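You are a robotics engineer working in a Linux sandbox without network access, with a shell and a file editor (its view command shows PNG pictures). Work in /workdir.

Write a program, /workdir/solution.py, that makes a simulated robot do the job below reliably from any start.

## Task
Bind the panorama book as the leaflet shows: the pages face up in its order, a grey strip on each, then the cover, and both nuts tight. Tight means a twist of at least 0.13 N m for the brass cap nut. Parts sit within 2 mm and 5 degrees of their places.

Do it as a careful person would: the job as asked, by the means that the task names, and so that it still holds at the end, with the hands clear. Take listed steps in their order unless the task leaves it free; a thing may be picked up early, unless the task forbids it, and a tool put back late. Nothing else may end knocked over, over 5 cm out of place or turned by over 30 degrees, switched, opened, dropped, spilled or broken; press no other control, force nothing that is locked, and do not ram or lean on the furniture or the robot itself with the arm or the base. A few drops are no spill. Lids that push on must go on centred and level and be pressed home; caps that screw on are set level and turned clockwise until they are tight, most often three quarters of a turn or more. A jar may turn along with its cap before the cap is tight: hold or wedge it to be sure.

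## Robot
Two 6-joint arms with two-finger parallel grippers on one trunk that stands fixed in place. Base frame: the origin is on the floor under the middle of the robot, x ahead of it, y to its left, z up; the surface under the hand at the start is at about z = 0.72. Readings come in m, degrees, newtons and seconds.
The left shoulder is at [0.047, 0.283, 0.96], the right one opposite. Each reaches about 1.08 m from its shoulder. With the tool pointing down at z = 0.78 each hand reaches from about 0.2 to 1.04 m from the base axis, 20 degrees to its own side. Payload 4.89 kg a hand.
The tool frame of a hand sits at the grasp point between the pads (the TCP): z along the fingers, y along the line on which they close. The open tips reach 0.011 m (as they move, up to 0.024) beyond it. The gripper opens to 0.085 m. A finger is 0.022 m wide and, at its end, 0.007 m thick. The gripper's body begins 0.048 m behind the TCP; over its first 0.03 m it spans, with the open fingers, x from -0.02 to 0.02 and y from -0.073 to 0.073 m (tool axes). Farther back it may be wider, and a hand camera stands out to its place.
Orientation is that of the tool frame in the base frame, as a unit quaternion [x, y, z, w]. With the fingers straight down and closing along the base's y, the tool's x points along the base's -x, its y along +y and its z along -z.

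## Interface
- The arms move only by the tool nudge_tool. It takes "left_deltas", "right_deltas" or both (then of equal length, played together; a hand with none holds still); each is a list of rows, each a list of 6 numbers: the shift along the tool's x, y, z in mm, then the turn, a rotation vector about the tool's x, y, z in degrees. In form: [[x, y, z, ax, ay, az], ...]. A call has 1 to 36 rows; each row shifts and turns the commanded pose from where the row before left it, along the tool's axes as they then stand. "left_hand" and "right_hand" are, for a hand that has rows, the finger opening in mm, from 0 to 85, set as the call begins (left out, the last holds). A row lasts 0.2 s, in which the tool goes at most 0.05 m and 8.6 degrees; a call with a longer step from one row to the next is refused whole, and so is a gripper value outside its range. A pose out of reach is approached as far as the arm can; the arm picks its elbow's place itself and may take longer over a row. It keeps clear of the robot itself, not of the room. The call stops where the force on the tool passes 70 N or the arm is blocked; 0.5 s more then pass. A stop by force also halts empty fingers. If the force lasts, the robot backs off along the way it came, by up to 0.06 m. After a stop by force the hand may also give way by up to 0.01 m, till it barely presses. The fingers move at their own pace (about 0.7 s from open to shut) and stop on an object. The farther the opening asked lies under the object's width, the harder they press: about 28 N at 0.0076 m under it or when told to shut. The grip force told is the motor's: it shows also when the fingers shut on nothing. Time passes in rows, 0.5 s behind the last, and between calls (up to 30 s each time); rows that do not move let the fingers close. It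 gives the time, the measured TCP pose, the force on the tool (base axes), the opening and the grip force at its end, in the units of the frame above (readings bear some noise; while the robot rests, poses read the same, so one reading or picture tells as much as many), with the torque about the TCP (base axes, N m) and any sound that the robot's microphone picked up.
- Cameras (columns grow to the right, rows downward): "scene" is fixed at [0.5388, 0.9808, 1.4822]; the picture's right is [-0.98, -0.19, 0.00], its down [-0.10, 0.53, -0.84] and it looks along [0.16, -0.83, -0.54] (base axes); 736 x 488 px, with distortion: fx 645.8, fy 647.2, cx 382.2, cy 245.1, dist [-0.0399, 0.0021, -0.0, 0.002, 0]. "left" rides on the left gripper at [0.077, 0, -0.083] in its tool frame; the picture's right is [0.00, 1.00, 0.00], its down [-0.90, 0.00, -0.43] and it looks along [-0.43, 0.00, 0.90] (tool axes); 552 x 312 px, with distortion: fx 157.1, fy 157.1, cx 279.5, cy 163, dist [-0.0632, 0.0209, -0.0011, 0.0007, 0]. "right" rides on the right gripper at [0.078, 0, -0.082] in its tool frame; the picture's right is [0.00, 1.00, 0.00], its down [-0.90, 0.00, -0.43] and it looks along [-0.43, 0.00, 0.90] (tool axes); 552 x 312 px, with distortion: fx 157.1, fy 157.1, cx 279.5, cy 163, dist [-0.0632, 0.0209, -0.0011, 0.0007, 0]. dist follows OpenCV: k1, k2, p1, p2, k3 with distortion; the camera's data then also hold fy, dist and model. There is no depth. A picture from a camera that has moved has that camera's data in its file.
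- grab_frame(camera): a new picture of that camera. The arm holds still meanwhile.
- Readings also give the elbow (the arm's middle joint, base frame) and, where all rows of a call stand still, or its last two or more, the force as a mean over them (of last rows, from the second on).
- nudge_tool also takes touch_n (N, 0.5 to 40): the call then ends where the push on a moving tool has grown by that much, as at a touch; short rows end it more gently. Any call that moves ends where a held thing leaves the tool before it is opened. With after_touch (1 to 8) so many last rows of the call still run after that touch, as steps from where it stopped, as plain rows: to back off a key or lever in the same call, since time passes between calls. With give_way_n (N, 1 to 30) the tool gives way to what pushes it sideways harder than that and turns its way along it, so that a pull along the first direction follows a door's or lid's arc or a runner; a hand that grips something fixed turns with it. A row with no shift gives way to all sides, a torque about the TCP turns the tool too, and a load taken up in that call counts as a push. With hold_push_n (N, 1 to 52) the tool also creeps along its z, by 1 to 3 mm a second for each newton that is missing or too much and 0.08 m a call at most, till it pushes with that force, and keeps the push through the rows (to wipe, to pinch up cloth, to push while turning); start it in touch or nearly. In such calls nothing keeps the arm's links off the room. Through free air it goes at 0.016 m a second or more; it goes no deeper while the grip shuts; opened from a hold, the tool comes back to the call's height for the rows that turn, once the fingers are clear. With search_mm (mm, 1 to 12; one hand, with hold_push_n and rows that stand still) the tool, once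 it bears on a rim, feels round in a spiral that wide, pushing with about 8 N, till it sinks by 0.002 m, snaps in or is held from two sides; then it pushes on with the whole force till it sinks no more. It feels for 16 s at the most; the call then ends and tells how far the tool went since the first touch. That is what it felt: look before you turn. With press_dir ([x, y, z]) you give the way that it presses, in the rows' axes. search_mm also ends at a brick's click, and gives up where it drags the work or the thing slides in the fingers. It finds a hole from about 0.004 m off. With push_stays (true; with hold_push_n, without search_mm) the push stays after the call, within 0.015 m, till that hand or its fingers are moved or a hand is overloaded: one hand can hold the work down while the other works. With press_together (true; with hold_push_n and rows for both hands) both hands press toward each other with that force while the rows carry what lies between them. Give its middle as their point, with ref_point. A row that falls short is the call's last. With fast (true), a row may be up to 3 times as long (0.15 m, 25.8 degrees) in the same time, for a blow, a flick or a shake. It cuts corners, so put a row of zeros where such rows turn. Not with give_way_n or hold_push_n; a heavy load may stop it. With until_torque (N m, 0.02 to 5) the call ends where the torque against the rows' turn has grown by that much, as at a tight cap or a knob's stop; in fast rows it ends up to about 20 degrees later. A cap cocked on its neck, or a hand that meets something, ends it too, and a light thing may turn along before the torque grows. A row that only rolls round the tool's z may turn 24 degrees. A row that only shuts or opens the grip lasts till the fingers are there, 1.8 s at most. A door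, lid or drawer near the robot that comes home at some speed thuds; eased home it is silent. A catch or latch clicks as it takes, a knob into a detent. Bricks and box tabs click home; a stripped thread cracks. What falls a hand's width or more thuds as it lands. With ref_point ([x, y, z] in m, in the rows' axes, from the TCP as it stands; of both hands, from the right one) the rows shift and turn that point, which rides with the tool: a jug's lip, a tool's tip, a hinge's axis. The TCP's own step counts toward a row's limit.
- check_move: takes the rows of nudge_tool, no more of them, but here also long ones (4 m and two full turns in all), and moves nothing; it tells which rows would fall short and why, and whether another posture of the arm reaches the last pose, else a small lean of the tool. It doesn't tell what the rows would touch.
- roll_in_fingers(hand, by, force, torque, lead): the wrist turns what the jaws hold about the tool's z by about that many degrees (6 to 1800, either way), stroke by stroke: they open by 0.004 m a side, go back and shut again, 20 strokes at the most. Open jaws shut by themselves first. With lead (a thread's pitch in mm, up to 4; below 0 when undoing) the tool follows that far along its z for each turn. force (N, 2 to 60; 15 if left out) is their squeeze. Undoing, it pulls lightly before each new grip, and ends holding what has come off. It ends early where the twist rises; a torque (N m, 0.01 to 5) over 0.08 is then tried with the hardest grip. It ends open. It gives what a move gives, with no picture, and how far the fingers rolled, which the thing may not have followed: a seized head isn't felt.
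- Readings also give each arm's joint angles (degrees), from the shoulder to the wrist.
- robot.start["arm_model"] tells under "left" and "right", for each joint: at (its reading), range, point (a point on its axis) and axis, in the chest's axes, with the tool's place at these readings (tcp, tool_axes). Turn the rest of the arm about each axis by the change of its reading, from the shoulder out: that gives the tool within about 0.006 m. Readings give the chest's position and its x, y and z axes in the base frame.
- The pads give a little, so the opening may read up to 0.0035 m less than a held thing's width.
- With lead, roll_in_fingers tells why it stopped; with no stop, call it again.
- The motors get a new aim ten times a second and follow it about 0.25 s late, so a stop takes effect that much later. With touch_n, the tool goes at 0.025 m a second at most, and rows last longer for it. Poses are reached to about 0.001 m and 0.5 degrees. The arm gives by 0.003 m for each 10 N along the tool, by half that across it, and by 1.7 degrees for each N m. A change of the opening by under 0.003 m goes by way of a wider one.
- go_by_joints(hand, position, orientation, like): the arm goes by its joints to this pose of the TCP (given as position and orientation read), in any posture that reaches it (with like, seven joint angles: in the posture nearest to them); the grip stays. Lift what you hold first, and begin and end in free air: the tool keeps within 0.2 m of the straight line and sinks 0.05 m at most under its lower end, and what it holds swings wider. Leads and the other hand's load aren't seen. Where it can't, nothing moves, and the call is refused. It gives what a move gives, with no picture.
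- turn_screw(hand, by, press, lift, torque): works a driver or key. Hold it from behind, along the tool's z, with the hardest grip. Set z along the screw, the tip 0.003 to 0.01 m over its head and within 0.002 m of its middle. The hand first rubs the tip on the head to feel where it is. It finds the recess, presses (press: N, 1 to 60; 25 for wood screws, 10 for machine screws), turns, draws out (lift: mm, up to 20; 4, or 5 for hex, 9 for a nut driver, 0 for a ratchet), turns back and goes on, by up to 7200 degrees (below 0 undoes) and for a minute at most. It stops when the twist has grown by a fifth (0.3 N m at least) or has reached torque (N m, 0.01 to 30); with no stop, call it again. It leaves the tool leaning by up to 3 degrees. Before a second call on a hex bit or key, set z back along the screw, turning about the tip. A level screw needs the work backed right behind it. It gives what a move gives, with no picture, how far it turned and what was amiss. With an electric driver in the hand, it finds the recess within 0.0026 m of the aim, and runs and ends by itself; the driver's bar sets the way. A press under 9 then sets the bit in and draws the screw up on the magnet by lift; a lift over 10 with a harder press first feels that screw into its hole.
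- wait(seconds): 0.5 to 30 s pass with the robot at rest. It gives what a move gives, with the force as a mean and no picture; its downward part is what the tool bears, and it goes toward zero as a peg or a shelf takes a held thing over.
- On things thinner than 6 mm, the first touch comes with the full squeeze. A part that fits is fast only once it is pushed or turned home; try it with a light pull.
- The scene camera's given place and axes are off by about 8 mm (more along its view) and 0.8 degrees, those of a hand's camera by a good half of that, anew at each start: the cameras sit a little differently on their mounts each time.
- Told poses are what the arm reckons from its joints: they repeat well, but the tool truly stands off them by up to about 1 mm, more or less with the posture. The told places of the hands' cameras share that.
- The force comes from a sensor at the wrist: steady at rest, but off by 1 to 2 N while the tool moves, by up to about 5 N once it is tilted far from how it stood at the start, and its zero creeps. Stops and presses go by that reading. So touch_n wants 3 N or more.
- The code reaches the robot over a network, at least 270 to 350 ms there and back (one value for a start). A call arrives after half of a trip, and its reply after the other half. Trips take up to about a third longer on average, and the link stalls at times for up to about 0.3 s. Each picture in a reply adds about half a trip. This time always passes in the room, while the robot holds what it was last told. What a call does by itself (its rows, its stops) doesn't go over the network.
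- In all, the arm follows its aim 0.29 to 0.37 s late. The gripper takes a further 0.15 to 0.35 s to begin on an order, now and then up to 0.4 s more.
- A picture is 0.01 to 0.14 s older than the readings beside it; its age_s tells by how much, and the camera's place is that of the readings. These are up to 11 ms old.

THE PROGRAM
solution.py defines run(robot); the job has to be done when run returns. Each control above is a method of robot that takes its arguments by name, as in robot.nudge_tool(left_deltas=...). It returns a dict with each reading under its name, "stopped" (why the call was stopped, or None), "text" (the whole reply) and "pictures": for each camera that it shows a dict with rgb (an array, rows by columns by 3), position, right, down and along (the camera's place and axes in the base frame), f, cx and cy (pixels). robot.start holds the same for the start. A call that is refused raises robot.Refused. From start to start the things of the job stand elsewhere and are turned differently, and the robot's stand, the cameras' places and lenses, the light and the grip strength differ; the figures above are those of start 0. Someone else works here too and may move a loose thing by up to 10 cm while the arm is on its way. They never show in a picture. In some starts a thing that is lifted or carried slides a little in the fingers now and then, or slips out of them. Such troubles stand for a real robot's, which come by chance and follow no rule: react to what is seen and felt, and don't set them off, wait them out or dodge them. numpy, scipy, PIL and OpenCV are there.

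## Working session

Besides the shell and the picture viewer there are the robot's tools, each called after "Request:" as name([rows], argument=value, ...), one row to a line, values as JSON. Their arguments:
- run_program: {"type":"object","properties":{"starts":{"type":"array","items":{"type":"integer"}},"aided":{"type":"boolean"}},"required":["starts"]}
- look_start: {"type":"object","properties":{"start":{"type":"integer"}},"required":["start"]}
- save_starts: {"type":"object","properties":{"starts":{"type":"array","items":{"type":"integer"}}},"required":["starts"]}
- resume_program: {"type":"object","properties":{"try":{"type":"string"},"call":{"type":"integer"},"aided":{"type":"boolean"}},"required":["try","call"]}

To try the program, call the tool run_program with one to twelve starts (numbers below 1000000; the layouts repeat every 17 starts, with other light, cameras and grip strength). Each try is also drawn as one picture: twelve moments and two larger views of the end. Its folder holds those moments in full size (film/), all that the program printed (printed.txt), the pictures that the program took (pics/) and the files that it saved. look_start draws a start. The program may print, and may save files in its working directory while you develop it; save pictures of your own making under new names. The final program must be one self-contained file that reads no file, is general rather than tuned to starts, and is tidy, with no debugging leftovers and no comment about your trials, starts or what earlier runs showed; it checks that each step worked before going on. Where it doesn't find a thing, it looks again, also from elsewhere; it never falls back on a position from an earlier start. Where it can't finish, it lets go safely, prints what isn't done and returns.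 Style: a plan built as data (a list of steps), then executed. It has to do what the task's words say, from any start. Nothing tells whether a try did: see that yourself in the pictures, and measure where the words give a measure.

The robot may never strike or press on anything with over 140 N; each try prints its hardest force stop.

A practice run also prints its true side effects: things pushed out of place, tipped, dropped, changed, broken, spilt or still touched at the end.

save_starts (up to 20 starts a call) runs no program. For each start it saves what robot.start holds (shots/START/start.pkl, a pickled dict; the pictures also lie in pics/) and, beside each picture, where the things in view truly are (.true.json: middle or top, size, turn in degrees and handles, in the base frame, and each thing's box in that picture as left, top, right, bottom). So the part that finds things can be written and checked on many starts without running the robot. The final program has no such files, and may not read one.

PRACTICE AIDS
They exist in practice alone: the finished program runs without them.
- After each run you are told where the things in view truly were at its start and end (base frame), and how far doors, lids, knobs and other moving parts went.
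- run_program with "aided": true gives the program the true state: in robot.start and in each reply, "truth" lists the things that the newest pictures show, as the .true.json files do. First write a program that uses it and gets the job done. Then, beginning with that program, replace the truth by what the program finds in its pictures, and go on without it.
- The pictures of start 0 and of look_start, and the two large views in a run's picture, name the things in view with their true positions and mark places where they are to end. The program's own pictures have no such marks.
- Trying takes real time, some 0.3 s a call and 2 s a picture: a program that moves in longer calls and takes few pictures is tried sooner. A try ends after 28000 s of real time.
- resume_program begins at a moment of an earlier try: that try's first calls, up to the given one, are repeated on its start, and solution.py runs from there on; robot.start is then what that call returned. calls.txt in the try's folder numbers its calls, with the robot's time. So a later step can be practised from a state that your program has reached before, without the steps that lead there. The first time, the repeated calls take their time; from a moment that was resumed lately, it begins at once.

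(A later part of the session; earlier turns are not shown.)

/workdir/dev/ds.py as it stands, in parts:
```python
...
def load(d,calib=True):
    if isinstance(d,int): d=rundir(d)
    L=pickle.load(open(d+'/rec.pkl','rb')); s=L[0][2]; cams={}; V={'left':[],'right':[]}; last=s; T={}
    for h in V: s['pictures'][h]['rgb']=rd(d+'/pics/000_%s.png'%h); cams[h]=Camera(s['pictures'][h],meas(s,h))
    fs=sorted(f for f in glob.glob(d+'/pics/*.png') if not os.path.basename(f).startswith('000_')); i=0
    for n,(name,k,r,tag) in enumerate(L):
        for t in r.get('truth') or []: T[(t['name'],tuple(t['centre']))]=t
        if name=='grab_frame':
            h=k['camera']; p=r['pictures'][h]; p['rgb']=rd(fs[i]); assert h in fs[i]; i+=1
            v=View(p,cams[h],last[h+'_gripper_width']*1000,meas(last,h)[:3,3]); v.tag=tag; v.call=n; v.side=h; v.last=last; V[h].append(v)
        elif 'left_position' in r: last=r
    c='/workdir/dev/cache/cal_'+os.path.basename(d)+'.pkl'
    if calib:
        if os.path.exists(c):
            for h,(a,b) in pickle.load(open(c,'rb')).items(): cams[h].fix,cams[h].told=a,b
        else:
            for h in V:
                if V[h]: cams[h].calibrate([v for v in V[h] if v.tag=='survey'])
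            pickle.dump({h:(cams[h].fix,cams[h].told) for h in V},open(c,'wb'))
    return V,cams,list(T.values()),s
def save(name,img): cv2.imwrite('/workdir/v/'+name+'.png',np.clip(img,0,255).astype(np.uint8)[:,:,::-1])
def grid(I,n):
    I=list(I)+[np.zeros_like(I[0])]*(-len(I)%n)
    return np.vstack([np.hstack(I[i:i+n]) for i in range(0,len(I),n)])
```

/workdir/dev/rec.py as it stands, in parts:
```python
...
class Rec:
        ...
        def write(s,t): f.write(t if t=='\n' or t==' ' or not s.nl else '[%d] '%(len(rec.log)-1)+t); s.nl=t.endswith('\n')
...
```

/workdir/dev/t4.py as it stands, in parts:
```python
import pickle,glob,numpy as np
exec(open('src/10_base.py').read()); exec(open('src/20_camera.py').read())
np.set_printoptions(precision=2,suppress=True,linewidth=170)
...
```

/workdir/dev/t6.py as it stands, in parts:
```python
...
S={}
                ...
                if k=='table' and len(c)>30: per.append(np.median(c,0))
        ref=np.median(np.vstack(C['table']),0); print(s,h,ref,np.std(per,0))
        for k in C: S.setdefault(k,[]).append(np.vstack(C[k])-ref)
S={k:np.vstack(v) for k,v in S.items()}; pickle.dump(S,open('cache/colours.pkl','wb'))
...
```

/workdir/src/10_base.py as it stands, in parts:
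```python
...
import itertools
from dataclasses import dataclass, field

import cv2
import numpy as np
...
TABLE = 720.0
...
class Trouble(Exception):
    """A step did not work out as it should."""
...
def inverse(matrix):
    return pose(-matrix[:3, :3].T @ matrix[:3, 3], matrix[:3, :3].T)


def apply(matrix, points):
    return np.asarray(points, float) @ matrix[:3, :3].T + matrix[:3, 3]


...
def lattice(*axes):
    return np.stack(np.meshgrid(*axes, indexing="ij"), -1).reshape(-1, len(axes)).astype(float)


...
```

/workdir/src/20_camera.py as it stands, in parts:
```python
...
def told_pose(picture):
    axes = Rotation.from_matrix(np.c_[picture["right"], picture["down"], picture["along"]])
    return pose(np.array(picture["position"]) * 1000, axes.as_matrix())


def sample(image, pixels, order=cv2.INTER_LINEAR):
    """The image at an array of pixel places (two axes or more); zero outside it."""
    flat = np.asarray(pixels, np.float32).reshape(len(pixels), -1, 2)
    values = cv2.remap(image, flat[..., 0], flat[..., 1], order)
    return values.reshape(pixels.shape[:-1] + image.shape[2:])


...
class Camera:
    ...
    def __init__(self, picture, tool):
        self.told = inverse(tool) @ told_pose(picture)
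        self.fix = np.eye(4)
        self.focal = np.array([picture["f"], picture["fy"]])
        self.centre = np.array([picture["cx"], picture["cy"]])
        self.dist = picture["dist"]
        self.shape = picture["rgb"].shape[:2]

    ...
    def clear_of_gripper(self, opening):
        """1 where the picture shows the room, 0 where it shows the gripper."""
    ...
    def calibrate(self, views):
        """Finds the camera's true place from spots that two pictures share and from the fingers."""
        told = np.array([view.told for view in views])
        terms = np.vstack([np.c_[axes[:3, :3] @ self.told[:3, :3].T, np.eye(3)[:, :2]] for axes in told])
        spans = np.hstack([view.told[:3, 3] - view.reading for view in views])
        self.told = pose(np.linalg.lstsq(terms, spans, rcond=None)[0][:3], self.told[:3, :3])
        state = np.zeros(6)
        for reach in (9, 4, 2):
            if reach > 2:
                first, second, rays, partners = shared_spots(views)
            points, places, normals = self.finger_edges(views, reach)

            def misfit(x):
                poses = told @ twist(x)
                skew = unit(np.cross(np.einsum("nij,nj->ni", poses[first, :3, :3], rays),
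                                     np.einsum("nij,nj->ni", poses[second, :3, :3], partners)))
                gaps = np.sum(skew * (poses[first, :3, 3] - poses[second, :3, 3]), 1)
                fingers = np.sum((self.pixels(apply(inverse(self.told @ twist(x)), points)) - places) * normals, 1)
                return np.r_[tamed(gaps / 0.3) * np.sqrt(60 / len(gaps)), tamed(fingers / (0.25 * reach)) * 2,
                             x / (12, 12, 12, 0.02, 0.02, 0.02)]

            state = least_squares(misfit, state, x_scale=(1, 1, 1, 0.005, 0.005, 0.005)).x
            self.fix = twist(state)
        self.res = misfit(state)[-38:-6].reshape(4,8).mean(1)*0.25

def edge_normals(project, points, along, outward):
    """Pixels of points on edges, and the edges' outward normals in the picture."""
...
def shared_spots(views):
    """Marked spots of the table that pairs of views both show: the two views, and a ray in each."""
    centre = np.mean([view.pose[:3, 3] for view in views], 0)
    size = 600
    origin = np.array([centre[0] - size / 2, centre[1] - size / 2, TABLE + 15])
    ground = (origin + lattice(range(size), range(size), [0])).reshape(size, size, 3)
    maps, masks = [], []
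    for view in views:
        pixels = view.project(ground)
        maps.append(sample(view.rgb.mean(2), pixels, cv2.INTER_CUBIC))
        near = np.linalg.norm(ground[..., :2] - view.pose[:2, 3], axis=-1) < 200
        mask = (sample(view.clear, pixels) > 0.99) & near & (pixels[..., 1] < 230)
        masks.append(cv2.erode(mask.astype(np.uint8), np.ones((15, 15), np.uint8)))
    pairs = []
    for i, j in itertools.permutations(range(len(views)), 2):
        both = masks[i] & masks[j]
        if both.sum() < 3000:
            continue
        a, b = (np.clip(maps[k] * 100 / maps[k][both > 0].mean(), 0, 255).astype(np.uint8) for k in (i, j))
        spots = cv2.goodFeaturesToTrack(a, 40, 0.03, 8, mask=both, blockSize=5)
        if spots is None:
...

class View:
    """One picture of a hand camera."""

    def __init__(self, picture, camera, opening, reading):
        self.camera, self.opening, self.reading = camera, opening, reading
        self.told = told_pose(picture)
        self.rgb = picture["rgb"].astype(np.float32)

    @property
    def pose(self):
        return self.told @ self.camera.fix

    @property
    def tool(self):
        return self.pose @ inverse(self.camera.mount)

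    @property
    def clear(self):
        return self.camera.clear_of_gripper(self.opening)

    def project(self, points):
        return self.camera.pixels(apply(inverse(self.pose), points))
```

View /workdir/v/a.png

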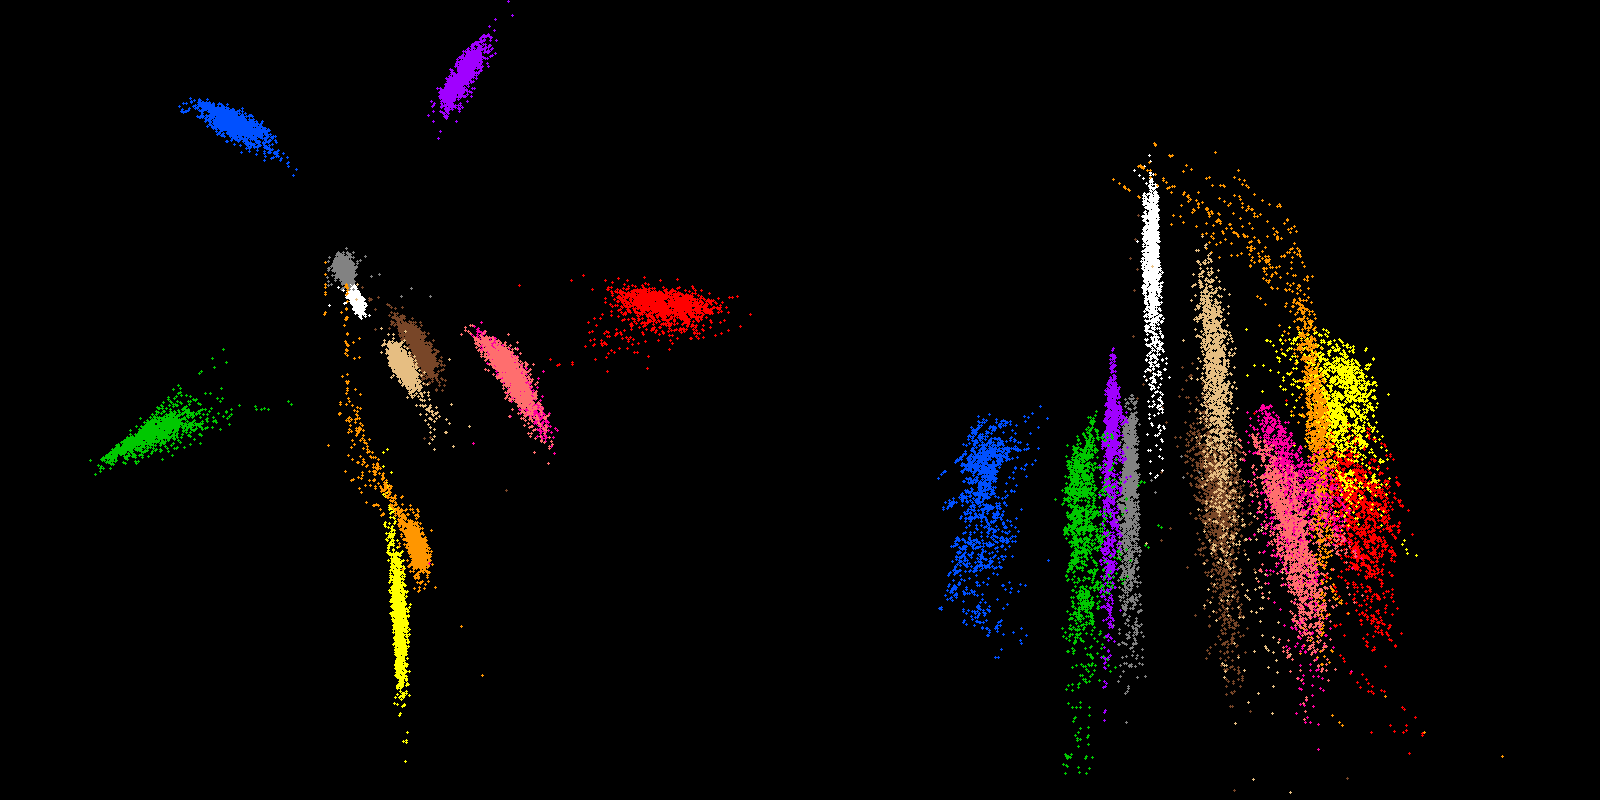

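```bash
cd /workdir; python3 - <<'E'
s=open('src/20_camera.py').read()
a=s.index('class View:')
s=s[:a]+'''# Each colour runs from a dull to a vivid shade of (log red/green, log blue/green), has a spread
# round that line, and a log brightness. All are taken relative to the table top.
COLOURS = {
    "table": ((-0.02, 0.09), (0.05, -0.05), 0.035, -0.15),
    "wood": ((-0.07, 0.00), (-0.01, -0.13), 0.030, 0.30),
    "white": ((-0.22, 0.21), (-0.17, 0.14), 0.035, 0.70),
    "grey": ((-0.22, 0.26), (-0.26, 0.32), 0.040, -0.10),
    "leather": ((0.22, 0.04), (0.42, -0.24), 0.050, -0.10),
    "brass": ((-0.06, -0.38), (0.04, -0.72), 0.060, 0.20),
    "red": ((0.58, 0.14), (1.00, 0.16), 0.090, -0.10),
    "yellow": ((-0.09, -0.60), (-0.04, -1.20), 0.060, 0.30),
    "green": ((-0.55, -0.10), (-1.05, -0.36), 0.090, -0.10),
    "blue": ((-0.48, 0.62), (-0.75, 0.86), 0.070, 0.00),
    "purple": ((0.06, 0.65), (0.24, 1.08), 0.080, 0.10),
}
LAYER = {colour: index for index, colour in enumerate(COLOURS)}


def log_colours(rgb):
    red, green, blue = np.moveaxis(np.log(rgb + 4), -1, 0)
    return np.stack([red - green, blue - green, (red + green + blue) / 3], -1)


def table_tone(views):
    """The colour that most of the table under the views has."""
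    tones = []
    for view in views:
        pixels = view.project(lattice(*(np.arange(-150, 151, 10) + c for c in view.pose[:2, 3]), [TABLE]))[None]
        tones.append(log_colours(sample(view.rgb, pixels)[sample(view.clear, pixels) > 0.99]))
    tones = np.vstack(tones)
    tones = tones[(np.abs(tones[:, 0] - 0.28) < 0.18) & (np.abs(tones[:, 1] + 0.28) < 0.22)]
    if len(tones) < 100:
        raise Trouble("the table is not in view")
    tone = np.median(tones, 0)
    for _ in range(3):
        tone = np.median(tones[(tones[:, 2] < tone[2] + 0.2) & (tones[:, 2] > tone[2] - 0.4)
                               & (tones[:, 0] + tones[:, 1] > tone[0] + tone[1] - 0.06)], 0)
    return tone


class View:
    """One picture of a hand camera."""

    def __init__(self, picture, camera, opening, reading):
        self.camera, self.opening, self.reading = camera, opening, reading
        self.told = told_pose(picture)
        self.rgb = picture["rgb"].astype(np.float32)
        self.clear = camera.clear_of_gripper(opening)

    @property
    def pose(self):
        return self.told @ self.camera.fix

    @property
    def tool(self):
        return self.pose @ inverse(self.camera.mount)

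    def project(self, points):
        return self.camera.pixels(apply(inverse(self.pose), points))

    @cached_property
    def tones(self):
        return (log_colours(cv2.GaussianBlur(self.rgb, (0, 0), 0.5)) - self.camera.tone).astype(np.float32)

    @cached_property
    def layers(self):
        """For each of COLOURS, one under the other, how surely each pixel has it (0 to 255)."""
        chroma, brightness = self.tones[..., :2], self.tones[..., 2]
        odds = []
        for dull, vivid, spread, level in COLOURS.values():
            line, offset = np.float32(np.subtract(vivid, dull)), chroma - np.float32(dull)
            offset -= np.clip(offset @ line / (line @ line), 0, 1)[..., None] * line
            misfit = (offset ** 2).sum(2) / spread ** 2 + (brightness - level) ** 2 / 0.3 ** 2
            odds.append((1 + misfit / 8) ** -4)
        odds = np.array(odds)
        return (255 * odds / (odds.sum(0) + 1e-3 + 0.05 * (brightness < -1))).astype(np.uint8).reshape(-1, odds.shape[2])

    def colour_at(self, pixels, layer):
        rows = np.clip(pixels[..., 1], 0, len(self.rgb) - 1) + len(self.rgb) * layer
        return sample(self.layers, np.stack([pixels[..., 0], rows], -1)) / 255
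'''
s=s.replace('''        self.fix = np.eye(4)
''','''        self.fix, self.tone = np.eye(4), np.zeros(3)
''').replace('''        self.res = misfit(state)[-38:-6].reshape(4,8).mean(1)*0.25

''','''        for view in views:
            view.clear = self.clear_of_gripper(view.opening)
        self.tone = table_tone(views)


''')
open('src/20_camera.py','w').write(s)
s=open('src/10_base.py').read()
s=s.replace("from dataclasses import dataclass, field\n","from dataclasses import dataclass, field\nfrom functools import cached_property\n")
open('src/10_base.py','w').write(s)
s=open('dev/ds.py').read()
s=s.replace("cams[h].fix,cams[h].told=a,b","cams[h].fix,cams[h].told=a,b\n            for h in V:\n                for v in V[h]: v.clear=cams[h].clear_of_gripper(v.opening)\n                if V[h]: cams[h].tone=table_tone([v for v in V[h] if v.tag=='survey'])")
s+='''
PAL=np.array([(120,70,40),(230,190,130),(255,255,255),(110,130,150),(255,110,140),(255,150,0),(255,0,0),(255,255,0),(0,200,0),(0,80,255),(160,0,255)],float)
def paint(v): return np.einsum('khw,kc->hwc',v.layers.reshape(len(PAL),312,-1)/255,PAL)*(0.4+0.6*v.clear[...,None])
'''
open('dev/ds.py','w').write(s)
E
cat > dev/t7.py <<'E'
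from ds import *
I=[]
for s,h,i in ((0,'right',4),(8,'right',3),(6,'left',4),(4,'right',5),(16,'left',3),(3,'left',12)):
    V,cams,T,_=load(s); v=V[h][i]; t=time.time(); v.layers; print(cams[h].tone,time.time()-t); I+=[v.rgb,paint(v)]
save('a',np.hstack([grid(I[:6],2),grid(I[6:],2)])[:,:])
E
cd dev; python3 t7.py
```

```text
[ 0.29 -0.27  4.4 ] 0.0775752067565918
[ 0.17 -0.18  4.21] 0.06315875053405762
[ 0.23 -0.23  4.15] 0.06038045883178711
[ 0.19 -0.13  4.51] 0.0626063346862793
[ 0.33 -0.36  4.33] 0.0611116886138916
[ 0.25 -0.21  4.39] 0.060741424560546875
```

View /workdir/v/a.png

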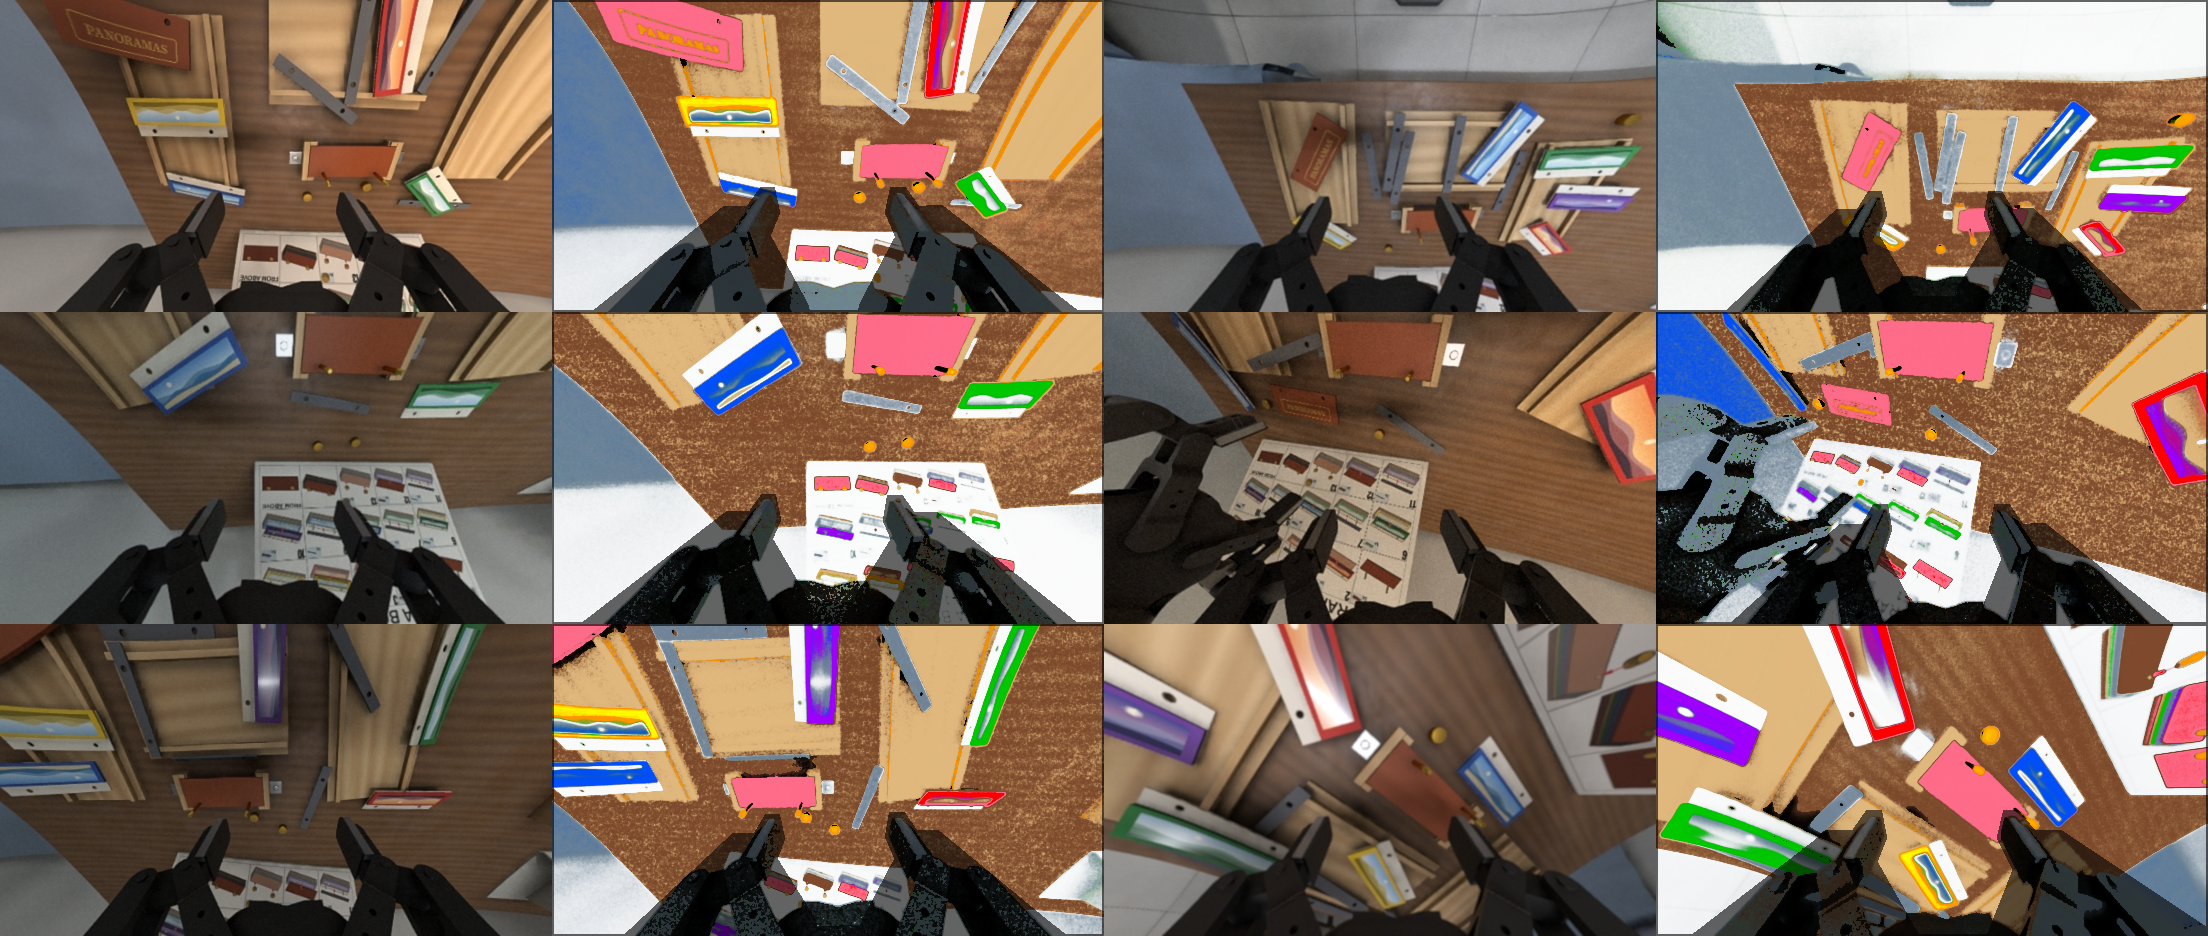

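```bash
cd /workdir/dev; sed -i "s/ref=np.median(np.vstack(C\['table'\]),0); print(s,h,ref,np.std(per,0))/ref=cams[h].tone; D.append(ref-np.median(np.vstack(C['table']),0))/; s/^S={}/S={};D=[]/" t6.py; cat >> t6.py <<'E'
print('tone err',np.mean(D,0),np.std(D,0),np.abs(D).max(0))
for k,c in S.items():
    m=np.median(c,0); c=c[np.linalg.norm(c[:,:2]-m[:2],axis=1)<0.35]; w,U=np.linalg.eigh(np.cov(c[:,:2].T)); t=(c[:,:2]-m[:2])@U[:,1]
    print(k,m[:2]+np.percentile(t,4)*U[:,1],m[:2]+np.percentile(t,96)*U[:,1],np.sqrt(w[0]).round(3),c[:,2].mean().round(2),c[:,2].std().round(2))
E
python3 t6.py | tail -13
```

```text
tone err [-0.02  0.02 -0.01] [0.01 0.01 0.04] [0.03 0.04 0.1 ]
table [ 0.06 -0.1 ] [-0.05  0.07] 0.017 -0.03 0.22
red [0.97 0.12] [0.67 0.14] 0.041 -0.07 0.19
white [-0.18  0.1 ] [-0.22  0.18] 0.008 0.77 0.18
yellow [-0.04 -1.14] [-0.06 -0.72] 0.012 0.33 0.14
strip [-0.21  0.21] [-0.26  0.28] 0.015 0.01 0.2
nut [ 0.04 -0.75] [-0.11 -0.46] 0.019 0.25 0.33
wood [ 0.01 -0.17] [-0.08 -0.02] 0.016 0.36 0.28
back [ 0.43 -0.26] [ 0.26 -0.  ] 0.017 -0.01 0.2
purple [0.1  0.81] [0.21 0.99] 0.022 0.11 0.22
green [-0.74 -0.23] [-1.01 -0.37] 0.029 -0.13 0.22
blue [-0.5   0.67] [-0.71  0.79] 0.021 0.02 0.18
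cover [ 0.41 -0.24] [ 0.26 -0.01] 0.021 -0.12 0.17
```

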